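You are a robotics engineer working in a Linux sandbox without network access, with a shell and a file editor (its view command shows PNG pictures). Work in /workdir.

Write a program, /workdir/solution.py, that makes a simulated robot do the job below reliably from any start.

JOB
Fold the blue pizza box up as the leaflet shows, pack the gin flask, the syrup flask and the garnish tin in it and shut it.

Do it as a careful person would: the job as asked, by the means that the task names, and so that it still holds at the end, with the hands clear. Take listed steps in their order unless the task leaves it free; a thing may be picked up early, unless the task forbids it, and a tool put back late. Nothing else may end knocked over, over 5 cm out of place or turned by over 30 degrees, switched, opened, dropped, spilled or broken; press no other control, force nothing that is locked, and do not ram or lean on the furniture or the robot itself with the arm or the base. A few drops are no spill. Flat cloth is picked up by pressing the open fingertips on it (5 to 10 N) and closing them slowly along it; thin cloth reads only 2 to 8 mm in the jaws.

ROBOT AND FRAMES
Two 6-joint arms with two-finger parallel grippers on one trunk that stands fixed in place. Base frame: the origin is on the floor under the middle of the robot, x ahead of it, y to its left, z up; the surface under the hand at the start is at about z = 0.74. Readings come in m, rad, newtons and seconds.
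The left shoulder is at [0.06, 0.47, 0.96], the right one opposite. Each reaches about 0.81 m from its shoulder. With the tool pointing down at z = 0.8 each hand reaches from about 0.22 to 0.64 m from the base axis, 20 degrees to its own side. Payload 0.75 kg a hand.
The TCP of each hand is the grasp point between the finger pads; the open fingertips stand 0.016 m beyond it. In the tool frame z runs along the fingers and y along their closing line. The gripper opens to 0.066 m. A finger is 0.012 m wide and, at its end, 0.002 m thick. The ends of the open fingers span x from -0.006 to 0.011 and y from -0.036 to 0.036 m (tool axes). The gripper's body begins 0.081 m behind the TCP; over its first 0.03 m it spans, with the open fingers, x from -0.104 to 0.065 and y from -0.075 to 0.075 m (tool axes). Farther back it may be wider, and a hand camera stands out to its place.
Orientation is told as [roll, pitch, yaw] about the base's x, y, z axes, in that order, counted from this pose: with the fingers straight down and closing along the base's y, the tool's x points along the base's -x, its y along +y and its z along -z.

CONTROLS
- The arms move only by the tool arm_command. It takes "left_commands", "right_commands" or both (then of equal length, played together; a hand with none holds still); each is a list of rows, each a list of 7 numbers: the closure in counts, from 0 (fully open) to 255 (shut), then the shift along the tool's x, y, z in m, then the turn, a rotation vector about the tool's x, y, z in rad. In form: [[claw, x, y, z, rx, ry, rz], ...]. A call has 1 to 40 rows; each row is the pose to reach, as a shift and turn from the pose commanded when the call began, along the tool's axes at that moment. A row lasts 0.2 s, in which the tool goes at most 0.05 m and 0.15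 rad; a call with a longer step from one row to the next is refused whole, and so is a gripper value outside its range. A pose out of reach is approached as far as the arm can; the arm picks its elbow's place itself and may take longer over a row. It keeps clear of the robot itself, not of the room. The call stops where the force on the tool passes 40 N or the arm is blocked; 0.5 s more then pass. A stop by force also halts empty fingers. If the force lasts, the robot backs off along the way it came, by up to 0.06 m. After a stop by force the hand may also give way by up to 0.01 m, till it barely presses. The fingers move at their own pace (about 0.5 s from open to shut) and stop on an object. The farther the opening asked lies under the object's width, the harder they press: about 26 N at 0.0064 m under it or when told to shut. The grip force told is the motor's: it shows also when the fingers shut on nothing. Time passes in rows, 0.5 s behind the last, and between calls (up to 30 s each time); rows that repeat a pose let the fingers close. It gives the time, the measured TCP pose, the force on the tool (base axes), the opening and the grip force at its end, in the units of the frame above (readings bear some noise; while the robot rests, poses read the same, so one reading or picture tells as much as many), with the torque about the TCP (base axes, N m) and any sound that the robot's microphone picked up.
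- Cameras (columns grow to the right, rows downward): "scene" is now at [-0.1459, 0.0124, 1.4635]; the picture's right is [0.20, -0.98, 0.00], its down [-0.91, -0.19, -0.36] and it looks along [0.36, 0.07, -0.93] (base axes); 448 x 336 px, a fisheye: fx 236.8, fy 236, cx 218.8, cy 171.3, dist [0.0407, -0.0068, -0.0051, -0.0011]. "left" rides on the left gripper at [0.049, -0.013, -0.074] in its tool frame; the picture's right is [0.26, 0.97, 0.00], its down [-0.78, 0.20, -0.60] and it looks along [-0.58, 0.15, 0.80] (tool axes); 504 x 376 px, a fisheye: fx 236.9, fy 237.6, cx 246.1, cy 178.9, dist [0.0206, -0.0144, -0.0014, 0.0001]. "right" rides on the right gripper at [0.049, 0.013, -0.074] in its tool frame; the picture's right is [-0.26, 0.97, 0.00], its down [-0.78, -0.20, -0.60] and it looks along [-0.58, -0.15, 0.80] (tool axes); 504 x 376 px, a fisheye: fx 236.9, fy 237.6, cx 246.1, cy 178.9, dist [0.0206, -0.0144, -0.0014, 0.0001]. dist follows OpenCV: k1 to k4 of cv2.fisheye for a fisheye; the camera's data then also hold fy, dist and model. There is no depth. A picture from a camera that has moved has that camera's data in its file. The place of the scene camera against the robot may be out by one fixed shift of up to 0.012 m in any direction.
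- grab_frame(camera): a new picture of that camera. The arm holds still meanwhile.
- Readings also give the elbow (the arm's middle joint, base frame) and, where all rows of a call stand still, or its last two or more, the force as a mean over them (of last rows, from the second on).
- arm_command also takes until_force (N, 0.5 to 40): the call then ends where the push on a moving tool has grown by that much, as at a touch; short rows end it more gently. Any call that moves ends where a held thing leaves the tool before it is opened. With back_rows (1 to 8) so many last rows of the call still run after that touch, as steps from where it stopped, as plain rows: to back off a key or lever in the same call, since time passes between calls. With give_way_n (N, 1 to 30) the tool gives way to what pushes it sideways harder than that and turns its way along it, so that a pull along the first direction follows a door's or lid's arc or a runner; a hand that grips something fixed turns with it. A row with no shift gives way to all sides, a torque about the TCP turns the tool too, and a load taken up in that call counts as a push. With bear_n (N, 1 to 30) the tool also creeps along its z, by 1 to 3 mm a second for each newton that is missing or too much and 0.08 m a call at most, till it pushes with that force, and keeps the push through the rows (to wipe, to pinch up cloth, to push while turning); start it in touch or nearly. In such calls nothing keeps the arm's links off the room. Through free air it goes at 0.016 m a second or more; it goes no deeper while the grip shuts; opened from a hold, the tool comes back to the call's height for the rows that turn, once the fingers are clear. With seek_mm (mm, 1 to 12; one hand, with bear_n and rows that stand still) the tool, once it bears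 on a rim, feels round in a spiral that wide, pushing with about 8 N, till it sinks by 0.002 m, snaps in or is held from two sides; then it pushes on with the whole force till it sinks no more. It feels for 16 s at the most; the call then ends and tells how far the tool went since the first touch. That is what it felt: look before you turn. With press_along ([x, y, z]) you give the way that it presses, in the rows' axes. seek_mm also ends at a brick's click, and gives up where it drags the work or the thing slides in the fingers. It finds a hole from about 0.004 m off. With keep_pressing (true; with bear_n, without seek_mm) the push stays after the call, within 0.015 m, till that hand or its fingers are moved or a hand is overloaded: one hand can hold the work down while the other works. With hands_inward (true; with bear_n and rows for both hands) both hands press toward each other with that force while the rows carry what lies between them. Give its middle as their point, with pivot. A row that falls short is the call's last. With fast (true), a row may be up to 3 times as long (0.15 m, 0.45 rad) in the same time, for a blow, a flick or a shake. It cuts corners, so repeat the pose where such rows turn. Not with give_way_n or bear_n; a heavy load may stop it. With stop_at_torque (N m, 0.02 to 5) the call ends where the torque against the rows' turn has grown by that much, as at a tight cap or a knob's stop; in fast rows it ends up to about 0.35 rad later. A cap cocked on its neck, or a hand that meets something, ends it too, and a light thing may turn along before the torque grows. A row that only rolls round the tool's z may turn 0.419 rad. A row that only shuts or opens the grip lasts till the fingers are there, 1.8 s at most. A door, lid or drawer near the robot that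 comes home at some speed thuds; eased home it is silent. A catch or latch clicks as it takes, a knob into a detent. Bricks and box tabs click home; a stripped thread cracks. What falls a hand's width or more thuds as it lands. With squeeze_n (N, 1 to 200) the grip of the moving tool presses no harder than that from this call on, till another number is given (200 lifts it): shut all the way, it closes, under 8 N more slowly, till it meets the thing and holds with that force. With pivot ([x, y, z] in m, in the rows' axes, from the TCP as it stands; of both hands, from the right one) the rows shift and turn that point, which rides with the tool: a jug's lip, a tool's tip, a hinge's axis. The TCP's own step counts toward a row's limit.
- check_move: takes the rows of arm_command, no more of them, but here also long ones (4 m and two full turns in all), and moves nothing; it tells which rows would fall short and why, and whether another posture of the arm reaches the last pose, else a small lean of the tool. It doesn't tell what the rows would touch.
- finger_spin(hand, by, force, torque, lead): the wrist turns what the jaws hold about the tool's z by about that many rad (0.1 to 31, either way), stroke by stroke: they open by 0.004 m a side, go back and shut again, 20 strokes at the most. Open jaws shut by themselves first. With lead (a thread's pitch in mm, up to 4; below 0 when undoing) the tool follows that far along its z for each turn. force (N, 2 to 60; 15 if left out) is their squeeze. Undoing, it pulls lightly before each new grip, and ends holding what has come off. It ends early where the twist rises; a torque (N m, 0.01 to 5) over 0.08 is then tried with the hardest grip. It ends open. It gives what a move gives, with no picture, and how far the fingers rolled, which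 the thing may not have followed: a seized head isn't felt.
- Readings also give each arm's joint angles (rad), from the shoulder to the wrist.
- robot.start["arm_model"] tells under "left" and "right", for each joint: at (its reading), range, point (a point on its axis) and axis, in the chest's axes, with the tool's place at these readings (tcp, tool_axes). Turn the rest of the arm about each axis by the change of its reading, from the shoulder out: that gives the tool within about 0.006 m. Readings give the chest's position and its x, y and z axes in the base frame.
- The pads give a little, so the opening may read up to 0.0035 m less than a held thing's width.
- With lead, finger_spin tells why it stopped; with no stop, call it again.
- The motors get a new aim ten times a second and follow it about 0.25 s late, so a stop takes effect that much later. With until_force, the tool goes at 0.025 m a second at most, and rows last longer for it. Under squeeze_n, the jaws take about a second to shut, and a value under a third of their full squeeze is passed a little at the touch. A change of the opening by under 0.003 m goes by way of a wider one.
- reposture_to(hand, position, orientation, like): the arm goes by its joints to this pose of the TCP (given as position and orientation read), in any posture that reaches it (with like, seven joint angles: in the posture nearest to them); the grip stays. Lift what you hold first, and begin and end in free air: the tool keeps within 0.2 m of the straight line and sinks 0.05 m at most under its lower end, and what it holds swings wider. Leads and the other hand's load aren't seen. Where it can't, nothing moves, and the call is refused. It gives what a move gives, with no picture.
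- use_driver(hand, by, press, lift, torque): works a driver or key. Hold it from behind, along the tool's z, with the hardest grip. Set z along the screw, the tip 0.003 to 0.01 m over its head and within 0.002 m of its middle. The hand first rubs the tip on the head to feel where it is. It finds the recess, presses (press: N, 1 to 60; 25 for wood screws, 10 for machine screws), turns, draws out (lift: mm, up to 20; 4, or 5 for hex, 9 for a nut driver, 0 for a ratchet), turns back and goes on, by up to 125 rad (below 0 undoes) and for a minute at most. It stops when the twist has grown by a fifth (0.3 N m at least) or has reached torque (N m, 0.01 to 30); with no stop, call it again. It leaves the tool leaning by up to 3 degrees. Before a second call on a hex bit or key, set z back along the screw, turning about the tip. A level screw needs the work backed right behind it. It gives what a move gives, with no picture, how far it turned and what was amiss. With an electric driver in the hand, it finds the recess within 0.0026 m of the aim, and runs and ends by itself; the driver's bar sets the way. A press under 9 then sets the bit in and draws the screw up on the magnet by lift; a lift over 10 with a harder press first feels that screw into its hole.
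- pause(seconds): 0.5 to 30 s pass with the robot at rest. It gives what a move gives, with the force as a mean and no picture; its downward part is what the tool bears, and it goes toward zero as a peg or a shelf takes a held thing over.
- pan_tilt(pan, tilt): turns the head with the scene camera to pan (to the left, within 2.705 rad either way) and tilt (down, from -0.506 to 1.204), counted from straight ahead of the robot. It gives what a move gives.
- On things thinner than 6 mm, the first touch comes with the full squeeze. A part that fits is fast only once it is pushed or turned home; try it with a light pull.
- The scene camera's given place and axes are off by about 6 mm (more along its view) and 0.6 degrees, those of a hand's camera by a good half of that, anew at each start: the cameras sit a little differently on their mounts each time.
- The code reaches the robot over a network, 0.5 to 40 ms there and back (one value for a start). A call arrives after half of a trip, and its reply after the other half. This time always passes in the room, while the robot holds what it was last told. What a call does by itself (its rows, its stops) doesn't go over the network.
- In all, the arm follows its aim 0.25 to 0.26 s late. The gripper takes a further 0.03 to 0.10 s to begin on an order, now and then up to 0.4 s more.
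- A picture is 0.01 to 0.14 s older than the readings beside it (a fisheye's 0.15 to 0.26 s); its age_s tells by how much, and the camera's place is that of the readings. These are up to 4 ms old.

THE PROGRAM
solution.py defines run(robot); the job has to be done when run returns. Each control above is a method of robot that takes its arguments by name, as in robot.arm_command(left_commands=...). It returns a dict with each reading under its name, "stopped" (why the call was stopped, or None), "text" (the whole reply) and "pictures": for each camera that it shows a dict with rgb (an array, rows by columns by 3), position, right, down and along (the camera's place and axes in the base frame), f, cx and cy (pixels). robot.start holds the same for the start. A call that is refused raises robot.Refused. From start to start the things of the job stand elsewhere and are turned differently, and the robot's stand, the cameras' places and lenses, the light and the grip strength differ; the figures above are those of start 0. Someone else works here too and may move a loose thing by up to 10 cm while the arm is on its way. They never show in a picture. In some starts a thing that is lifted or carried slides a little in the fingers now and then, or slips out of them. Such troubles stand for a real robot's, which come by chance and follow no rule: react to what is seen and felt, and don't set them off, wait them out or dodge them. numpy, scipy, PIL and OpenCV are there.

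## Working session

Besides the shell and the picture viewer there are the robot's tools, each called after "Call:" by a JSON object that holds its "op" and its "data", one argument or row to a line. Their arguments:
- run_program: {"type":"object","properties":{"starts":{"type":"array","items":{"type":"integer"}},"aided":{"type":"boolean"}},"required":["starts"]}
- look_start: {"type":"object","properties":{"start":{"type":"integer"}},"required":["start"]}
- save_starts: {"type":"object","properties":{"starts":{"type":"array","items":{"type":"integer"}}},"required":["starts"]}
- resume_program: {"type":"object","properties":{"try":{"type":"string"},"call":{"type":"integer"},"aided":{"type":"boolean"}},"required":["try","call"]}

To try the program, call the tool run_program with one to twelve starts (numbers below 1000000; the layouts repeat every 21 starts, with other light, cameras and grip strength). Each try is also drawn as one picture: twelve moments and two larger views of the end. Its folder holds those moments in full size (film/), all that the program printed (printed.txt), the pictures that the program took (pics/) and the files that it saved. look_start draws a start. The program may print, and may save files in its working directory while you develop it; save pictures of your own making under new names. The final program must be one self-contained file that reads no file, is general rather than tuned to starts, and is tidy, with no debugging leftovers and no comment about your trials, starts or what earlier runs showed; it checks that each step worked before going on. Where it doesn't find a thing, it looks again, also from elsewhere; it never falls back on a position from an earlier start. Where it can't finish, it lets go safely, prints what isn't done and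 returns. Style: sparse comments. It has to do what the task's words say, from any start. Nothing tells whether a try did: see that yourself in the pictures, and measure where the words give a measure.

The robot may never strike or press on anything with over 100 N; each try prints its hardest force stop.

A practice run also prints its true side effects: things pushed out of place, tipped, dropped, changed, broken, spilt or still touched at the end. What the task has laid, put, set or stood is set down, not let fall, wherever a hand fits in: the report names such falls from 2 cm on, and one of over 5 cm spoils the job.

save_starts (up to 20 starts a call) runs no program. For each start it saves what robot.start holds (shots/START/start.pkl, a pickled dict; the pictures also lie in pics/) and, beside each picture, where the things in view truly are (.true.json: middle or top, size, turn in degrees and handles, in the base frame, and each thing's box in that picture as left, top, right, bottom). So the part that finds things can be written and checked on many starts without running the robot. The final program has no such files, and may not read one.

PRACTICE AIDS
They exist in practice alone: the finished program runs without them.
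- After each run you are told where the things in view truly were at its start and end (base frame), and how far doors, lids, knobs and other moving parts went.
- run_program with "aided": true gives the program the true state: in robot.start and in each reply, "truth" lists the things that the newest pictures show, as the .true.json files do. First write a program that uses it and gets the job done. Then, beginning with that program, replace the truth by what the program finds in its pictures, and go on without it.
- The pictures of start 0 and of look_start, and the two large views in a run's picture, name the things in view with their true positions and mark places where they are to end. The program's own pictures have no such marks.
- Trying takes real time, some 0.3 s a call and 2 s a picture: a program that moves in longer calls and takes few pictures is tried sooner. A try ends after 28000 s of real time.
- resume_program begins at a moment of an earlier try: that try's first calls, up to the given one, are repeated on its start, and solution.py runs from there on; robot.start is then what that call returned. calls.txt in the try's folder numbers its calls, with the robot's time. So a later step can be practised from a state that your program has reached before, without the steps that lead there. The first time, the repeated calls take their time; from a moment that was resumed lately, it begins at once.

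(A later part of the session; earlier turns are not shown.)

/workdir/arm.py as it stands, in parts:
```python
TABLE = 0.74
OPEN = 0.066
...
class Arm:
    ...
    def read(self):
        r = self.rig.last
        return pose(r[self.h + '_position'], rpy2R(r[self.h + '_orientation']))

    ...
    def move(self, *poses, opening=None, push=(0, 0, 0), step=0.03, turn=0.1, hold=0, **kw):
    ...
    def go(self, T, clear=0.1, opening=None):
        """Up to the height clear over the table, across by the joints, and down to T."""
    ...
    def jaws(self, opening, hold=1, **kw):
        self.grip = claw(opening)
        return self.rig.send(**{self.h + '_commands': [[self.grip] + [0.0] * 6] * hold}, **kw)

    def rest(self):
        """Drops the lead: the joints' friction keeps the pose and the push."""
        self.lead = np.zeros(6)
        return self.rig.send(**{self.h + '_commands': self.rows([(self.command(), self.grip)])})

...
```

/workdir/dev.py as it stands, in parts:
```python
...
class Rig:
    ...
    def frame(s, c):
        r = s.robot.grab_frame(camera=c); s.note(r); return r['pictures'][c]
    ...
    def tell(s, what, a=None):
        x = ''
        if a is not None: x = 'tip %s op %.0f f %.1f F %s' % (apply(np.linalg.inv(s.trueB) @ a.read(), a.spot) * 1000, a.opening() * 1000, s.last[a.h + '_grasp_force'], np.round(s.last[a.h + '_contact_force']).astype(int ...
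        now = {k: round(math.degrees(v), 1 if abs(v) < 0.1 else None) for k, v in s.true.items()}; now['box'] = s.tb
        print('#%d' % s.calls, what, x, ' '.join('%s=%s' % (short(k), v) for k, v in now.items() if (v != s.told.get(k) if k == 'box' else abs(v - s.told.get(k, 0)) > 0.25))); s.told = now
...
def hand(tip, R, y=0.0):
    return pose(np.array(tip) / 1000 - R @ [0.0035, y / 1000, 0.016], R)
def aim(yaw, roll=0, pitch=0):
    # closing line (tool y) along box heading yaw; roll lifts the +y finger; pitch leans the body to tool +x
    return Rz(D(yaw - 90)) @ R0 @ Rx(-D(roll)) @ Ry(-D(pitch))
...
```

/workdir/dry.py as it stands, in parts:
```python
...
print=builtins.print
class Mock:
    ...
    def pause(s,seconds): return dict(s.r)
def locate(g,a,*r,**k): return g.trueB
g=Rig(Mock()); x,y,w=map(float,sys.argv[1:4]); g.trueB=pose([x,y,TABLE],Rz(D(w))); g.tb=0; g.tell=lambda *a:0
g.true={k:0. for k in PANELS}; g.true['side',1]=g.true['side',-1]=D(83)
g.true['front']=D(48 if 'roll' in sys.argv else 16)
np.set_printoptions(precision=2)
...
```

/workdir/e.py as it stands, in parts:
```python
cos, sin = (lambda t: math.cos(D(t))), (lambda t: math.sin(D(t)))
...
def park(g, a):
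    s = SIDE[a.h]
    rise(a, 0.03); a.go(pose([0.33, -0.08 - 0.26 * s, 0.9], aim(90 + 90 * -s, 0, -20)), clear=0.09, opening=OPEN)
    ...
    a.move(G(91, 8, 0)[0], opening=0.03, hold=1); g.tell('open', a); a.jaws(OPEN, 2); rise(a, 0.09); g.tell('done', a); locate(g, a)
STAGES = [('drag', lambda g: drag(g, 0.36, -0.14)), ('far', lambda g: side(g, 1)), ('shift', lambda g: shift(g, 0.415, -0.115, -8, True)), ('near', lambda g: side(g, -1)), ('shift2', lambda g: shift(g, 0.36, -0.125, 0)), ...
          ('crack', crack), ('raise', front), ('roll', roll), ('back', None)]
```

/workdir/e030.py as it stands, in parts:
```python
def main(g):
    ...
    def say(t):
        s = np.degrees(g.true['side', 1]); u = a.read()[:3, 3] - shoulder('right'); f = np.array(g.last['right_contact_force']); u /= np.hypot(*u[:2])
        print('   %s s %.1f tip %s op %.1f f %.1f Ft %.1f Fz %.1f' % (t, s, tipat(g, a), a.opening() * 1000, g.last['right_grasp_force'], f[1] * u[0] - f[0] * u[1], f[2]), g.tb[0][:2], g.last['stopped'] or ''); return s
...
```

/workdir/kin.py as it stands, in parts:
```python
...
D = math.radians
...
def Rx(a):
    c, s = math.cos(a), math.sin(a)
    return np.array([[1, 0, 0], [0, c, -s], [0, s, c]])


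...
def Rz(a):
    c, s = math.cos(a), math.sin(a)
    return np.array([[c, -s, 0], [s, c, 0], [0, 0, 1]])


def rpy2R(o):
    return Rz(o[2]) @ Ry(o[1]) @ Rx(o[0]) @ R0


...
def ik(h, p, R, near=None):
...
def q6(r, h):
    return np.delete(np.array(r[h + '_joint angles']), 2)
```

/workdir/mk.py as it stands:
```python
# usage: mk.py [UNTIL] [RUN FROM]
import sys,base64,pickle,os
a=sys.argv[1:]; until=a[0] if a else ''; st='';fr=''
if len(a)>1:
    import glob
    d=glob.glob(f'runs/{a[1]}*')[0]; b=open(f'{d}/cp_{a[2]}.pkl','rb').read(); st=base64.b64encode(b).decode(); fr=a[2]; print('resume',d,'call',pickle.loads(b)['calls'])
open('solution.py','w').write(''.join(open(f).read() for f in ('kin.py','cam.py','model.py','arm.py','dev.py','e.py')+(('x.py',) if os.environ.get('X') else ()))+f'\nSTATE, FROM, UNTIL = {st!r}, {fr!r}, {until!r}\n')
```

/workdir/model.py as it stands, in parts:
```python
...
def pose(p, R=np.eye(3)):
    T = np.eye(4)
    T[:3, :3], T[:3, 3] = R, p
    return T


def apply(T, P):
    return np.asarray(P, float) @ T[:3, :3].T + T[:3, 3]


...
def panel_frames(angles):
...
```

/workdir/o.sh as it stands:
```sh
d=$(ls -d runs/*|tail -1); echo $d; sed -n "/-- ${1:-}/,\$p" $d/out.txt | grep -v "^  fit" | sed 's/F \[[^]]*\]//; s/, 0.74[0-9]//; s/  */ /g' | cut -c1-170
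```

View /workdir/v/a.png

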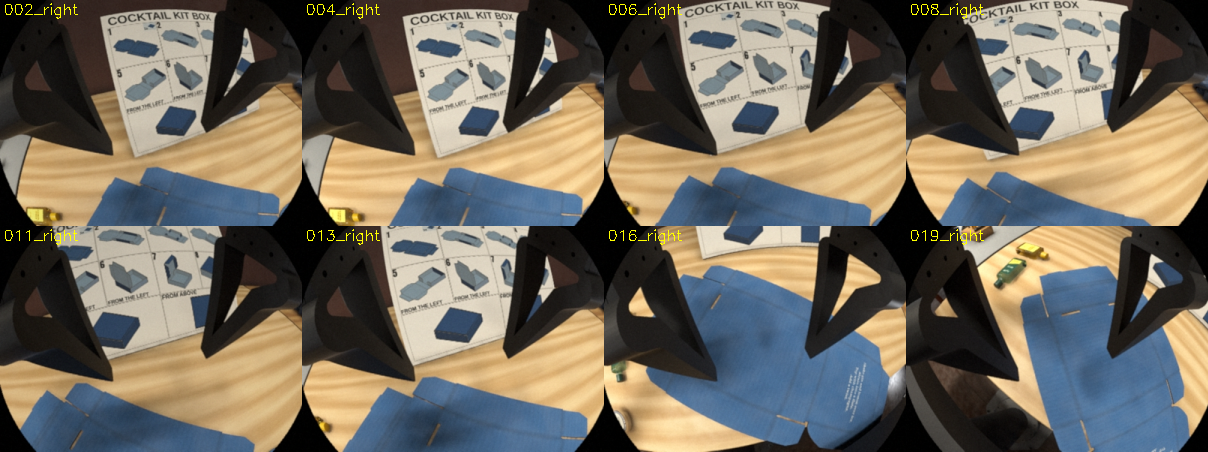

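```bash
cd /workdir && python3 - <<'E'
s=open('e.py').read()
a=s.index("STAGES = [")
s=s[:a]+'''def hold(g, goal=None):
    l = g.left; l.spot = np.array([0.0035, 0, 0.016]); B = g.trueB
    H = lambda z: B @ hand([0, 93, z], aim(90, 0, 10))
    l.go(H(75), opening=0.045, clear=0.075); B = locate(g, l)
    l.move(H(20), step=0.012); l.jaws(0, 4); g.tell('hold', l)
    if goal is not None:
        M = goal @ np.linalg.inv(g.trueB); B = M @ B
        l.move(H(20), step=0.008, turn=0.04); g.tell('moved', l)
    return B, H
def back(g):
    a, l = g.right, g.left
    park(g, a)
    B, H = hold(g, pose([LID[0], LID[1], TABLE], Rz(D(LID[2]))))
    tilt = lambda t: B @ pose([0, 0.098, 0], Rx(-D(t))) @ pose([0, -0.098, 0]) @ np.linalg.inv(B) @ H(20)
    Bt = g.trueB
    arc = lambda t, r=228: Bt @ hand([0, -96.5 - r * cos(t), r * sin(t)], aim(0, 0, 45))
    a.go(arc(4, 300), opening=OPEN, clear=0.12)
    l.move(tilt(8), tilt(16), turn=0.05); g.tell('tilted', l)
    a.move(arc(5), step=0.012); g.tell('under', a)
    l.move(tilt(8), tilt(0), turn=0.05); l.move(tilt(0), push=(0, 0, -4)); l.rest(); g.tell('flat', l)
    for T in ((12, 20, 30), (40, 50, 60), (70, 80, 90), (97,)):
        a.move(*[arc(t) for t in T], step=0.015); g.tell(T[-1], a)
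    g.pause(8)
    a.move(*[arc(t) for t in (85, 70, 55, 40, 28)], arc(28, 310), step=0.025); g.tell('rest', a)
def flaps(g):
    a = g.right
    for name, s, e in ((('wing', 1), 1, WS[0]), (('wing', -1), -1, WS[1]), ('flap', 0, WS[2])):
        B = g.trueB; ang = {k: g.true[k] for k in ('back', 'lid')}
        z, y = np.array([-s * sin(15), cos(15 * s), 0]), np.array([0, 0, e])
        R = np.c_[np.cross(y, z), y, z]
        def P(t, out=0):
            return B @ panel_frames({**ang, name: D(t)})[name] @ hand(np.array([105 * s, -280 if s else -346, 1.5]) - out * z, R)
        a.go(P(0, 60), opening=0.05, clear=0.25); a.move(P(0), step=0.015); a.jaws(0, 4); g.tell('pinched', a)
        for T in ((10, 20, 30), (45, 60, 75, 90, 105)):
            a.move(*[P(t) for t in T], turn=0.08); g.tell(T[-1], a)
        g.pause(6)
        a.move(*[P(t) for t in (90, 75, 60)], turn=0.12); a.jaws(0.03, 2); a.move(P(60, 60), step=0.015); g.tell('rest', a)
LID, WS = (0.37, -0.06, 0), (1, 1, 1)
'''+s[a:].replace("('back', None)","('back', back), ('flaps', flaps), ('pack', None)")
open('e.py','w').write(s)
s=open('dry.py').read()
s=s.replace("g.true['front']=","g.true['back']=D(47)\nimport os\nexec(os.environ.get('SET',''))\ng.true['front']=")
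open('dry.py','w').write(s)
E
python3 dry.py 0.37 -0.06 0 back; cat > t.py <<'E'
exec(''.join(open(f).read() for f in ('kin.py','cam.py','model.py','arm.py','dev.py','e.py'))); print=builtins.print
np.set_printoptions(precision=2)
st=pickle.load(open('shots/12/start.pkl','rb')); print([j['range'] for j in st['arm_model']['right']['joints']] if 'joints' in st['arm_model']['right'] else st['arm_model']['right'])
B=pose([0.37,-0.06,TABLE]); ang={'back':D(47)}
for name,s in ((('wing',1),1),(('wing',-1),-1),('flap',0)):
  for e in (1,-1):
    z, y = np.array([-s * sin(15), cos(15 * s), 0]), np.array([0, 0, e]); R = np.c_[np.cross(y, z), y, z]; q=None
    for t,out in ((0,60),(0,0),(50,0),(105,0),(60,60)):
        T=B @ panel_frames({**ang, name: D(t)})[name] @ hand(np.array([105 * s, -280 if s else -346, 1.5]) - out * z, R)
        q=ik('right',T[:3,3],T[:3,:3],q); print(name,e,t,out,q)
E
python3 t.py
```

```text
back the right hand cannot reach [ 0.37 -0.15  0.98] [29, 756, 425] ["raise Failed('the %s hand cannot reach %s' % (self.h, np.round(poses[-1][:3, 3],"]

   left 0.521 [ 0.93  0.67  1.27 -0.18  0.55  0.93] [1.01 0.81 1.6  0.04 1.07 1.11]
   right 0.506 [ 0.22 -0.08  1.36 -0.79  0.91  0.9 ] [0.9  0.63 2.28 0.44 1.81 2.66]
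{'at': [0.90181, 0.27506, 0.0, 1.44793, -0.00175, 1.43065, 0.90146], 'range': [[-3.05433, 3.05433], [-1.81514, 1.22173], [0.0, 0.0], [0.03491, 3.10669], [-3.05433, 3.05433], [-1.8326, 2.19911], [-3.05433, 3.05433]], 'point': [[0.06, -0.47, -0.048], [0.06, -0.47, 0.0], [0.06, -0.47, 0.0], [0.1461, -0.3611, 0.2726], [0.2687, -0.2061, 0.2422], [0.33, -0.1285, 0.2271], [0.3294, -0.1296, 0.1224]], 'axis': [[0.0, 0.0, 1.0], [-0.7844, 0.6202, 0.0], [0.0, 0.0, 0.0], [-0.7844, 0.6202, 0.0], [0.6131, 0.7753, -0.1515], [-0.7846, 0.62, -0.0017], [-0.0061, -0.0105, -0.9999]], 'slides': [False, False, False, False, False, False, False], 'tcp': [0.3289, -0.1306, 0.0274], 'tool_axes': [[-1.0, 0.0003, 0.0053], [0.0002, 0.9999, -0.0105], [-0.0053, -0.0105, -0.9999]]}
('wing', 1) 1 0 60 [ 0.01  0.57  1.39  0.72  1.54 -0.25]
('wing', 1) 1 0 0 [ 0.1   0.59  1.5   0.77  1.39 -0.28]
('wing', 1) 1 50 0 [ 0.2   0.46  1.57  0.6   1.24 -0.98]
('wing', 1) 1 105 0 [ 0.26  0.26  1.86  0.6   0.9  -1.89]
('wing', 1) 1 60 60 [ 0.15  0.37  1.52  0.55  1.35 -1.1 ]
('wing', 1) -1 0 60 [0.01 0.54 1.42 0.72 1.53 2.89]
('wing', 1) -1 0 0 [0.1  0.57 1.54 0.77 1.38 2.85]
('wing', 1) -1 50 0 [0.19 0.45 1.6  0.6  1.23 2.15]
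('wing', 1) -1 105 0 [0.25 0.26 1.86 0.6  0.9  1.23]
('wing', 1) -1 60 60 [0.14 0.36 1.55 0.55 1.34 2.03]
('wing', -1) 1 0 60 [ 0.04 -0.55  2.75  1.01  0.87 -0.51]
('wing', -1) 1 0 0 [ 0.29 -0.28  2.76  1.41  0.6  -0.81]
('wing', -1) 1 50 0 [ 0.45 -0.29  2.58  0.8   0.58  0.76]
('wing', -1) 1 105 0 [ 0.38 -0.11  2.36  0.65  0.88  1.76]
('wing', -1) 1 60 60 [ 0.32 -0.46  2.49  0.59  0.88  1.1 ]
('wing', -1) -1 0 60 [ 0.06 -0.58  2.77  1.01  0.86  2.64]
('wing', -1) -1 0 0 [ 0.31 -0.3   2.78  1.43  0.59  2.33]
('wing', -1) -1 50 0 [ 0.48 -0.3   2.58  0.78  0.57  3.95]
('wing', -1) -1 105 0 [ 0.4  -0.1   2.34  0.65  0.88  4.93]
('wing', -1) -1 60 60 [ 0.36 -0.47  2.49  0.57  0.88  4.28]
flap 1 0 60 [-0.14 -0.03  2.08  0.77  1.32 -0.43]
flap 1 0 0 [-0.01  0.04  2.16  0.85  1.14 -0.47]
flap 1 50 0 [ 0.53  0.08  1.87 -0.11  1.25  0.56]
flap 1 105 0 [ 0.85  0.6   1.51 -0.66  1.91  0.93]
flap 1 60 60 [ 0.65  0.14  1.63 -0.23  1.56  0.68]
flap -1 0 60 [-0.14 -0.06  2.1   0.77  1.32  2.71]
flap -1 0 0 [-0.01  0.02  2.19  0.85  1.13  2.67]
flap -1 50 0 [ 0.54  0.06  1.89 -0.11  1.25  3.72]
flap -1 105 0 [ 0.86  0.58  1.54 -0.65  1.9   4.08]
flap -1 60 60 [ 0.66  0.12  1.65 -0.23  1.56  3.83]
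```

```bash
cd /workdir && sed -i 's/r \* sin(t)\], aim(0, 0, 45))/r * sin(t)], aim(180, 0, -38))/' e.py && python3 dry.py 0.37 -0.06 0 back flaps; python3 mk.py pack 056 back
```

```text
back the right hand cannot reach [ 0.37 -0.12  0.98] [29, 756, 425] ["raise Failed('the %s hand cannot reach %s' % (self.h, np.round(poses[-1][:3, 3],"]

   left 0.521 [ 0.93  0.67  1.27 -0.18  0.55  0.93] [1.01 0.81 1.6  0.04 1.07 1.11]
   right 0.573 [ 0.22 -0.08  0.85 -0.73  0.91 -0.71] [0.97 0.74 2.28 0.44 2.08 1.53]
flaps the right hand cannot get to [ 0.5  -0.33  0.93] [29, 767, 453] ["raise Failed('the %s hand cannot get to %s' % (self.h, np.round(T[:3, 3], 3)))"]

resume runs/056_start12 call 231
```

```bash
cd /workdir && sed -i 's/r \* sin(t)\], aim(180, 0, -38))/r * sin(t)], aim(180, 0, -38 - 0.4 * max(0, t - 20)))/' e.py && python3 dry.py 0.37 -0.06 0 back flaps; python3 mk.py pack 056 back
```

```text
back the right hand cannot reach [ 0.37 -0.14  0.97] [29, 756, 425] ["raise Failed('the %s hand cannot reach %s' % (self.h, np.round(poses[-1][:3, 3],"]

   left 0.521 [ 0.93  0.67  1.27 -0.18  0.55  0.93] [1.01 0.81 1.6  0.04 1.07 1.11]
   right 0.506 [ 0.22 -0.08  1.36 -0.73  0.91 -0.67] [0.9  0.58 2.28 0.44 1.92 1.53]
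flaps ok 
   right 0.502 [-0.14 -0.55  1.39 -0.66  0.52 -1.89] [0.85 0.6  2.76 1.41 1.91 1.76]
resume runs/056_start12 call 231
```

```bash
cd /workdir && cat > t.py <<'E'
exec(''.join(open(f).read() for f in ('kin.py','cam.py','model.py','arm.py','dev.py','e.py'))); print=builtins.print
np.set_printoptions(precision=2)
B=pose([0.37,-0.06,TABLE])
for p0 in (38,55,70):
  for t in (50,70,90,97):
    T=B@hand([0, -96.5 - 228 * cos(t), 228 * sin(t)], aim(180, 0, -p0)); print(p0,t,T[:3,3],T[:3,2],ik('right',T[:3,3],T[:3,:3]))
E
python3 t.py
```

```text
38 50 [ 0.37 -0.29  0.93] [-0.   -0.62 -0.79] [ 0.77  0.37  1.66 -0.46  1.6  -0.69]
38 70 [ 0.37 -0.22  0.96] [-0.   -0.62 -0.79] [ 0.87  0.49  1.34 -0.42  1.83 -0.7 ]
38 90 [ 0.37 -0.14  0.98] [-0.   -0.62 -0.79] [ 0.97  0.74  0.85 -0.41  2.08 -0.71]
38 97 [ 0.37 -0.12  0.98] [-0.   -0.62 -0.79] [ 0.99  0.89  0.58 -0.43  2.21 -0.74]
55 50 [ 0.37 -0.29  0.92] [-0.   -0.82 -0.57] [ 0.84  0.54  1.56 -0.6   1.81 -0.64]
55 70 [ 0.37 -0.22  0.96] [-0.   -0.82 -0.57] [ 0.93  0.66  1.21 -0.59  2.05 -0.7 ]
55 90 [ 0.37 -0.14  0.97] [-0.   -0.82 -0.57] [ 1.01  0.98  0.56 -0.67  2.36 -0.86]
55 97 [ 0.37 -0.11  0.97] [-0.   -0.82 -0.57] None
70 50 [ 0.37 -0.29  0.92] [-0.   -0.94 -0.34] [ 0.87  0.68  1.49 -0.72  1.98 -0.62]
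70 70 [ 0.37 -0.22  0.96] [-0.   -0.94 -0.34] [ 0.96  0.8   1.13 -0.75  2.22 -0.75]
70 90 [ 0.37 -0.14  0.97] [-0.   -0.94 -0.34] None
70 97 [ 0.37 -0.11  0.97] [-0.   -0.94 -0.34] None
```

```bash
cd /workdir && sed -i 's/aim(180, 0, -38 - 0.4 \* max(0, t - 20)))/aim(180, 0, 45))/' e.py && python3 dry.py 0.37 -0.06 0 back flaps; python3 mk.py pack 056 back
```

```text
back ok 
   left 0.521 [ 0.93  0.67  1.27 -0.18  0.55  0.93] [1.01 0.81 1.6  0.04 1.07 1.11]
   right 0.506 [-0.41 -0.08  1.36 -0.    0.88 -2.65] [0.9  0.55 2.28 1.04 1.53 1.53]
flaps ok 
   right 0.502 [-0.14 -0.55  1.39 -0.66  0.52 -1.89] [0.85 0.6  2.76 1.41 1.91 1.76]
resume runs/056_start12 call 231
```

Call:
{"op": "resume_program", "data": {
  "try": "056_start12",
  "call": 231,
  "aided": true
}}

```text
start 12: the program ran to its end; ended at 509 s after 20 calls; force stops 0; side effects: kit front is still touched; kit inner is still touched; picture: runs/057_start12/film.png
truly, at the start (base frame, m): blue pizza box middle [0.321, -0.162, 0.741], turned 170.0 degrees; gin flask middle [0.354, 0.23, 0.751], turned 14.0 degrees; blue pizza box inside top [0.32, -0.164, 0.743], turned 170.0 degrees; syrup flask middle [0.596, 0.126, 0.751], turned 80.0 degrees; garnish tin middle [0.452, 0.112, 0.752], turned 22.0 degrees; blue pizza box front wall middle [0.342, -0.041, 0.741], turned to -0.0 degrees (shut 90.0, open 0.0); blue pizza box inner wall middle [0.352, 0.015, 0.741], turned to 0.0 degrees (shut 90.0, open 0.0); blue pizza box wall top middle [0.347, -0.013, 0.741], turned to -0.0 degrees (shut 90.0, open 0.0); blue pizza box left side middle [0.436, -0.182, 0.741], turned to 0.0 degrees (shut 90.0, open 0.0); blue pizza box right side middle [0.205, -0.142, 0.741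], turned to -0.0 degrees (shut 90.0, open 0.0); blue pizza box left front ear middle [0.457, -0.062, 0.741], turned to -0.0 degrees (shut 90.0, open 0.0); blue pizza box right front ear middle [0.227, -0.021, 0.741], turned to -0.0 degrees (shut 90.0, open 0.0); blue pizza box back wall middle [0.299, -0.282, 0.741], turned to -0.0 degrees (shut 90.0, open 0.0); blue pizza box left back ear middle [0.415, -0.302, 0.741], turned to 0.0 degrees (shut 90.0, open 0.0); blue pizza box right back ear middle [0.184, -0.262, 0.741], turned to 0.0 degrees (shut 90.0, open 0.0); blue pizza box lid middle [0.279, -0.398, 0.741], turned to 0.0 degrees (shut 90.0, open 0.0)
truly, at the end (base frame, m): blue pizza box middle [0.369, -0.064, 0.745], turned -180.0 degrees; gin flask middle [0.354, 0.23, 0.751], turned 14.0 degrees; blue pizza box inside top [0.369, -0.065, 0.747], turned -180.0 degrees; syrup flask middle [0.596, 0.126, 0.751], turned 80.0 degrees; garnish tin middle [0.452, 0.115, 0.752], turned 20.0 degrees; blue pizza box wall top middle [0.368, 0.032, 0.793], turned to 80.4 degrees (shut 90.0, open 0.0); blue pizza box inner wall middle [0.368, 0.028, 0.769], turned to 100.0 degrees (shut 90.0, open 0.0); blue pizza box front wall middle [0.368, 0.034, 0.767], turned to 89.6 degrees (shut 90.0, open 0.0); blue pizza box lid flap middle [0.371, -0.359, 0.909], turned to 1.4 degrees (shut 90.0, open 0.0); blue pizza box left side middle [0.46, -0.062, 0.771], turned to 90.0 degrees (shut 90.0, open 0.0); blue pizza box right side middle [0.278, -0.063, 0.771], turned to 91.1 degrees (shut 90.0, open 0.0); blue pizza box lid middle [0.37, -0.272, 0.837], turned to 2.3 degrees (shut 90.0, open 0.0); blue pizza box left back ear middle [0.432, -0.157, 0.774], turned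 to 85.8 degrees (shut 90.0, open 0.0); blue pizza box right back ear middle [0.307, -0.157, 0.774], turned to 87.3 degrees (shut 90.0, open 0.0); blue pizza box left lid wing middle [0.477, -0.274, 0.84], turned to 0.1 degrees (shut 90.0, open 0.0); blue pizza box back wall middle [0.37, -0.181, 0.764], turned to 34.7 degrees (shut 90.0, open 0.0)
truly, parts that move: blue pizza box front wall turns from 90 (shut) to 0 (open) degrees: -0 at the start, -0 to 90.5 on the way, 89.6 at the end; blue pizza box inner wall turns from 90 (shut) to 0 (open) degrees: 0 at the start, 0 to 109.6 on the way, 100 at the end; blue pizza box wall top turns from 90 (shut) to 0 (open) degrees: -0 at the start, -0 to 97.8 on the way, 80.4 at the end; blue pizza box left side turns from 90 (shut) to 0 (open) degrees: 0 at the start, 0 to 90.8 on the way, 90 at the end; blue pizza box right side turns from 90 (shut) to 0 (open) degrees: -0 at the start, -0 to 91.5 on the way, 91.1 at the end; blue pizza box left front ear turns from 90 (shut) to 0 (open) degrees: -0 at the start, -0 to 90.1 on the way, 89.6 at the end; blue pizza box right front ear turns from 90 (shut) to 0 (open) degrees: -0 at the start, -0 to 93 on the way, 89.6 at the end; blue pizza box back wall turns from 90 (shut) to 0 (open) degrees: -0 at the start, -0.1 to 34.7 on the way, 34.7 at the end
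```

```bash
cd /workdir && sh o.sh back; grep fit $(ls -d runs/*|tail -1)/out.txt
```

```text
runs/057_start12
-- back call 231 t 463
#238 hold tip [ 3. 85. 28.2] op 8 f 33.2 inner=101 top=80 box=(0.359, -0.106, 2.0, 0)
#239 moved tip [ 4.2 85.6 28.7] op 8 f 33.0 lid=-0.4 box=(0.369, -0.064, 1.0, 1)
#241 tilted tip [ 2.3 89.2 30.9] op 8 f 33.5 lid=-1.2 box=(0.371, -0.061, 0.772, 1.0, 17)
#242 under tip [ 3.7 -322.9 31.6] op 66 f 0.1 
#245 flat tip [ 5. 86.3 28.7] op 8 f 33.6 inner=100 lid=9 flap=1.6 box=(0.369, -0.064, 1.0, 3)
#246 30 tip [ 8.3 -294.6 125.3] op 66 f 0.3 top=81 s+=90 s-=91 lid=15 flap=2.8 box=(0.369, -0.064, 0.0, 3)
#247 60 tip [ 7.5 -214.6 213. ] op 66 f 0.1 flap=1.9 box=(0.369, -0.064, 0.0, 4)
#248 90 tip [ 7.2 -102.4 243.1] op 66 f 0.1 box=(0.369, -0.064, 0.0, 4)
#249 97 tip [ 7.7 -72.6 240.5] op 66 f 0.0 box=(0.369, -0.064, 0.0, 3)
#251 rest tip [ 6.6 -370.5 155.8] op 66 f 0.1 top=80 e+-=86 e--=87 lid=2.3 flap=1.4 box=(0.369, -0.064, 0.0, 2)
-- flaps call 251 t 509
FAILED the right hand cannot reach [ 0.5 -0.4 0.8]
  fit 236 48 corr [ 1.7 -5.  -0.1] [-1.3 -0.6  1.7]
```

```bash
cd /workdir && python3 - <<'E'
s=open('e.py').read()
a=s.index("    arc = lambda t, r=228:")
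b=s.index("def flaps(g):")
s=s[:a]+'''    a.spot = np.array([0.0035, -0.033, 0.016])
    def arc(t, r=196):
        z, y = np.array([0, cos(t - 14), -sin(t - 14)]), np.array([0, sin(t - 14), cos(t - 14)])
        return Bt @ hand([0, -96.5 - r * cos(t), r * sin(t)], np.c_[np.cross(y, z), y, z], -33)
    a.go(pose([0, -0.11, 0.02]) @ arc(25), opening=OPEN, clear=0.14)
    l.move(tilt(9), tilt(18), turn=0.05); g.frame('scene'); g.tell('tilted', l)
    a.move(arc(25), step=0.015); g.tell('under', a)
    l.move(tilt(8), tilt(-4), turn=0.05); l.move(tilt(-4), push=(0, 0, -4)); l.rest(); g.tell('flat', l)
    for T in ((32, 40), (50, 60, 70), (80, 90), (97,)):
        a.move(*[arc(t) for t in T], step=0.015); g.tell(T[-1], a)
    g.pause(8)
    a.move(*[arc(t) for t in (85, 70, 55, 38)], arc(38, 310), step=0.025); g.frame('scene'); g.tell('rest', a)
'''+s[b:]
open('e.py','w').write(s)
s=open('dry.py').read()
s=s.replace("g.tell=lambda *a:0","g.tell=g.frame=lambda *a:0")
open('dry.py','w').write(s)
E
python3 dry.py 0.37 -0.06 0 back flaps; python3 mk.py pack 056 back
```

```text
back ok 
   left 0.531 [ 0.92  0.66  1.2  -0.21  0.5   0.88] [1.02 0.85 1.63 0.09 1.07 1.12]
   right 0.506 [-0.52 -0.08  1.36 -0.    0.91 -1.22] [0.9  0.59 2.28 1.3  1.64 1.53]
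flaps ok 
   right 0.502 [-0.14 -0.55  1.39 -0.66  0.52 -1.89] [0.85 0.6  2.76 1.41 1.91 1.76]
resume runs/056_start12 call 231
```

Call:
{"op": "resume_program", "data": {
  "try": "056_start12",
  "call": 231,
  "aided": true
}}

```text
start 12: the program ran to its end; ended at 586 s after 49 calls; force stops 0; side effects: kit front is still touched; kit inner is still touched; picture: runs/058_start12/film.png
truly, at the start (base frame, m): blue pizza box middle [0.321, -0.162, 0.741], turned 170.0 degrees; gin flask middle [0.354, 0.23, 0.751], turned 14.0 degrees; blue pizza box inside top [0.32, -0.164, 0.743], turned 170.0 degrees; syrup flask middle [0.596, 0.126, 0.751], turned 80.0 degrees; garnish tin middle [0.452, 0.112, 0.752], turned 22.0 degrees; blue pizza box front wall middle [0.342, -0.041, 0.741], turned to -0.0 degrees (shut 90.0, open 0.0); blue pizza box inner wall middle [0.352, 0.015, 0.741], turned to 0.0 degrees (shut 90.0, open 0.0); blue pizza box wall top middle [0.347, -0.013, 0.741], turned to -0.0 degrees (shut 90.0, open 0.0); blue pizza box left side middle [0.436, -0.182, 0.741], turned to 0.0 degrees (shut 90.0, open 0.0); blue pizza box right side middle [0.205, -0.142, 0.741], turned to -0.0 degrees (shut 90.0, open 0.0); blue pizza box left front ear middle [0.457, -0.062, 0.741], turned to -0.0 degrees (shut 90.0, open 0.0); blue pizza box right front ear middle [0.227, -0.021, 0.741], turned to -0.0 degrees (shut 90.0, open 0.0); blue pizza box back wall middle [0.299, -0.282, 0.741], turned to -0.0 degrees (shut 90.0, open 0.0); blue pizza box left back ear middle [0.415, -0.302, 0.741], turned to 0.0 degrees (shut 90.0, open 0.0); blue pizza box right back ear middle [0.184, -0.262, 0.741], turned to 0.0 degrees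 (shut 90.0, open 0.0); blue pizza box lid middle [0.279, -0.398, 0.741], turned to 0.0 degrees (shut 90.0, open 0.0)
truly, at the end (base frame, m): blue pizza box middle [0.368, -0.062, 0.743], turned 179.0 degrees; gin flask middle [0.354, 0.23, 0.751], turned 14.0 degrees; blue pizza box inside top [0.368, -0.064, 0.744], turned 179.0 degrees; syrup flask middle [0.596, 0.126, 0.751], turned 80.0 degrees; garnish tin middle [0.452, 0.115, 0.752], turned 20.0 degrees; blue pizza box wall top middle [0.37, 0.031, 0.795], turned to 80.3 degrees (shut 90.0, open 0.0); blue pizza box inner wall middle [0.37, 0.028, 0.77], turned to 100.1 degrees (shut 90.0, open 0.0); blue pizza box front wall middle [0.37, 0.034, 0.769], turned to 90.3 degrees (shut 90.0, open 0.0); blue pizza box left front ear middle [0.432, 0.03, 0.767], turned to 89.8 degrees (shut 90.0, open 0.0); blue pizza box right front ear middle [0.308, 0.032, 0.769], turned to 89.8 degrees (shut 90.0, open 0.0); blue pizza box left side middle [0.46, -0.063, 0.767], turned to 90.1 degrees (shut 90.0, open 0.0); blue pizza box lid flap middle [0.365, -0.407, 0.779], turned to -1.4 degrees (shut 90.0, open 0.0); blue pizza box right side middle [0.278, -0.061, 0.77], turned to 91.1 degrees (shut 90.0, open 0.0); blue pizza box lid middle [0.366, -0.294, 0.774], turned to -27.4 degrees (shut 90.0, open 0.0); blue pizza box left lid wing middle [0.464, -0.298, 0.789], turned to 59.5 degrees (shut 90.0, open 0.0); blue pizza box right lid wing middle [0.269, -0.296, 0.792], turned to 56.6 degrees (shut 90.0, open 0.0)
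truly, parts that move: blue pizza box front wall turns from 90 (shut) to 0 (open) degrees: -0 at the start, -0 to 90.5 on the way, 90.3 at the end; blue pizza box inner wall turns from 90 (shut) to 0 (open) degrees: 0 at the start, 0 to 100.7 on the way, 100.1 at the end; blue pizza box wall top turns from 90 (shut) to 0 (open) degrees: -0 at the start, -0 to 82.6 on the way, 80.3 at the end; blue pizza box left side turns from 90 (shut) to 0 (open) degrees: 0 at the start, 0 to 90.8 on the way, 90.1 at the end; blue pizza box right side turns from 90 (shut) to 0 (open) degrees: -0 at the start, -0 to 91.5 on the way, 91.1 at the end; blue pizza box left front ear turns from 90 (shut) to 0 (open) degrees: -0 at the start, -0 to 90 on the way, 89.8 at the end; blue pizza box right front ear turns from 90 (shut) to 0 (open) degrees: -0 at the start, -0 to 89.8 on the way, 89.8 at the end; blue pizza box back wall turns from 90 (shut) to 0 (open) degrees: -0 at the start, -2.4 to 90 on the way, 36.5 at the end
```

```bash
cd /workdir && sh o.sh back; grep fit $(ls -d runs/*|tail -1)/out.txt
```

```text
runs/058_start12
-- back call 231 t 463
#238 hold tip [ 5.3 84.9 29.2] op 8 f 33.0 inner=101 top=80 back=-0.4 box=(0.359, -0.108, 3.0, 0)
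#239 moved tip [ 6.2 85.3 29.7] op 8 f 33.0 lid=-0.3 box=(0.367, -0.062, 0.0, 1)
#242 tilted tip [ 4.2 90.2 31. ] op 8 f 33.5 back=-1.2 lid=-1.2 box=(0.37, -0.059, 0.774, 0.0, 19)
#243 under tip [ -0.6 -274.8 92.3] op 66 f 0.2 back=-2.4 box=(0.371, -0.059, 0.775, 0.0, 19)
#246 flat tip [ 7.3 85.5 30.1] op 8 f 33.0 inner=99 top=82 s-=91 lid=12 box=(0.368, -0.064, 0.0, 1)
#247 40 tip [ 7.4 -244.7 137.7] op 66 f 0.4 s+=90 e+-=86 lid=13 box=(0.367, -0.064, -1.0, 1)
#248 70 tip [ 9.7 -165.9 198.2] op 66 f 1.1 top=81 e+-=88 lid=12 box=(0.366, -0.063, -1.0, 0)
#249 90 tip [ 11.8 -98.6 211.7] op 66 f 0.3 back=81 lid=11 box=(0.366, -0.063, -2.0, 0)
#250 97 tip [ 11.3 -73.4 209.6] op 66 f 0.7 back=88
#253 rest tip [ 6.6 -341.2 201.6] op 66 f 0.1 back=36 e+-=86 e--=88 lid=-0.6 box=(0.366, -0.063, -1.0, 0)
-- flaps call 253 t 506
#256 pinched tip [ 109.5 -265.3 92.9] op 2 f 33.0 e+-=87 lid=-6 w+=2.4 box=(0.366, -0.063, -1.0, 0)
#257 30 tip [ 122.1 -260.1 103.8] op 2 f 33.1 lid=-7 w+=30 box=(0.366, -0.063, -1.0, 0)
#258 105 tip [ 106.7 -230.8 144.7] op 2 f 33.1 e+-=86 lid=1.0 w+=103 box=(0.37, -0.063, 0.0, 0)
#262 rest tip [ 132.4 -289.6 166.8] op 30 f 0.0 e--=87 lid=-3.4 w+=60 box=(0.368, -0.062, -1.0, 0)
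#265 pinched tip [ -97.2 -260.4 85.1] op 2 f 32.8 e--=88 lid=-5.5 w-=-0.5 box=(0.368, -0.062, -1.0, 0)
#266 30 tip [-110.7 -254.7 99.2] op 4 f 32.8 top=82 e+-=87 lid=-12 w-=25 box=(0.368, -0.064, -1.0, 2)
#267 105 tip [-119.8 -235.4 130.2] op 2 f 33.3 inner=98 top=83 e--=89 lid=-47 w-=98 flap=-2.5 box=(0.371, -0.062, 0.751, -1.0, 4)
#271 rest tip [-128.6 -286.4 157.4] op 30 f 0.1 inner=100 top=80 e+-=86 e--=87 lid=-26 w-=57 flap=-1.4 box=(0.369, -0.062, -1.0, 2)
#274 pinched tip [ 3.2 -333.5 41.3] op 0 f 25.3 e+-=85 lid=-27 box=(0.369, -0.062, -1.0, 1)
#275 30 tip [ 4.3 -348.1 60.1] op 0 f 25.3 
#276 105 tip [ 3.6 -339.8 100.5] op 0 f 25.4 box=(0.369, -0.062, -1.0, 1)
#280 rest tip [ 1.5 -374.9 135.4] op 30 f 0.0 box=(0.368, -0.062, -1.0, 1)
-- pack call 280 t 586
  fit 236 49 corr [ 1.7 -5.  -0.1] [-1.2 -0.6  1.7]
```

```bash
cd /workdir && cat > t.py <<'E'
exec(''.join(open(f).read() for f in ('kin.py','cam.py','model.py'))); import pickle
np.set_printoptions(precision=1,suppress=True,linewidth=200)
L=pickle.load(open('runs/058_start12/log.pkl','rb'))
for e in L:
    if e['call'] in (253,255,256,257,258,259,260,261,262,264,265,266,267,268,269,271):
        l=e['last']; Bi=np.linalg.inv(e['trueB']); T=Bi@pose(l['right_position'],rpy2R(l['right_orientation']))
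        tr={t['name'].replace('blue pizza box ',''):t for t in e['r'].get('truth',[])}
        x=''
        if 'lid' in tr:
            c,p=apply(Bi,tr['lid']['centre'])*1000,apply(Bi,tr['lid']['pivot'])*1000; x='hinge %s dir %.1f lid %.0f'%(p,math.degrees(math.atan2(c[2]-p[2],p[1]-c[1])),tr['lid']['now'])
        print(e['call'],'tip',apply(T,[0.0035,0,0.016])*1000,'z',T[:3,2]*100,x,'F',np.round(l['right_contact_force']),np.round(q6(l,'right'),2).tolist())
E
python3 t.py
```

```text
253 tip [   5.9 -328.4  232. ] z [  1.3  92.2 -38.6] hinge [  -0.6 -137.    32. ] dir 35.7 lid -1 F [-3.  3. -9.] [-0.38, 0.13, 2.15, 1.05, 1.56, -0.8]
255 tip [ 109.3 -246.3  122. ] z [-23.6  80.1 -55. ] hinge [  -0.6 -137.    32. ] dir 35.2 lid -1 F [ 4. -1.  5.] [-0.03, 0.64, 1.6, 0.94, 1.42, -0.55]
256 tip [ 109.6 -246.7  120.1] z [-23.   80.4 -54.9] hinge [  -0.7 -133.    36. ] dir 37.5 lid -6 F [ 6. -2.  3.] [-0.03, 0.64, 1.6, 0.94, 1.42, -0.55]
257 tip [ 106.1 -243.2  127.2] z [-19.9  72.5 -66. ] hinge [  -0.7 -134.    36. ] dir 35.2 lid -7 F [19. -1. -6.] [0.01, 0.55, 1.64, 0.85, 1.33, -0.96]
258 tip [  74.7 -234.1  137.4] z [ 10.1  66.  -74.5] hinge [  -0. -138.   31.] dir 36.6 lid 1 F [13.  1. -4.] [0.09, 0.26, 2.01, 0.95, 0.92, -2.29]
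259 tip [  74.3 -234.6  137.5] z [ 10.4  65.8 -74.6] hinge [  -0. -138.   31.] dir 36.6 lid 1 F [ 7.  1. -5.] [0.09, 0.26, 2.02, 0.95, 0.92, -2.29]
260 tip [  97.2 -239.9  133. ] z [-10.5  67.1 -73.4] hinge [   0.4 -137.    33. ] dir 34.4 lid -4 F [-16.  -1.   1.] [0.06, 0.43, 1.76, 0.82, 1.18, -1.44]
261 tip [  97.2 -239.8  133.1] z [-10.7  67.1 -73.4] hinge [   0.4 -138.    32. ] dir 33.9 lid -3 F [-4.  1.  0.] [0.06, 0.43, 1.76, 0.82, 1.18, -1.44]
262 tip [ 103.8 -279.6  179.9] z [-10.1  67.2 -73.3] hinge [   0.4 -138.    32. ] dir 33.3 lid -3 F [-3.  1. -8.] [-0.04, 0.36, 1.69, 0.76, 1.33, -1.4]
264 tip [ -98.1 -242.6  114.3] z [ 28.7  81.9 -49.7] hinge [   0.4 -138.    32. ] dir 33.9 lid -3 F [-8. -1.  6.] [-0.06, 0.07, 2.86, 1.73, 1.0, -1.51]
265 tip [ -97.5 -243.   113.1] z [ 28.9  81.5 -50.2] hinge [   0.4 -136.    35. ] dir 35.6 lid -6 F [-6. -1.  3.] [-0.06, 0.07, 2.86, 1.74, 1.0, -1.51]
266 tip [ -95.7 -239.4  124.4] z [ 26.6  74.6 -61.1] hinge [   0.3 -131.    46. ] dir 34.7 lid -12 F [ -2.  -3. -13.] [0.04, -0.13, 2.82, 1.59, 0.82, -0.71]
267 tip [ -87.4 -238.2  124.9] z [ -6.  68. -73.] hinge [   2. -114.   65.] dir 23.8 lid -47 F [-16.  -2.  -0.] [0.09, -0.03, 2.53, 1.02, 0.93, 1.07]
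268 tip [ -86.7 -238.   126.4] z [ -6.   68.3 -72.8] hinge [   3. -113.   67.] dir 22.4 lid -48 F [-11.  -1.   1.] [0.09, -0.02, 2.52, 1.02, 0.94, 1.09]
269 tip [ -93.4 -237.8  130.2] z [ 16.8  70.3 -69.1] hinge [   2.1 -123.    58. ] dir 28.8 lid -30 F [10.  1. -6.] [0.1, -0.17, 2.72, 1.31, 0.78, 0.16]
271 tip [-100.4 -278.4  172.6] z [ 17.2  70.3 -69. ] hinge [   2.4 -140.    31. ] dir 5.0 lid -26 F [ -1.   2. -10.] [-0.13, -0.38, 2.68, 1.01, 1.01, 0.36]
```

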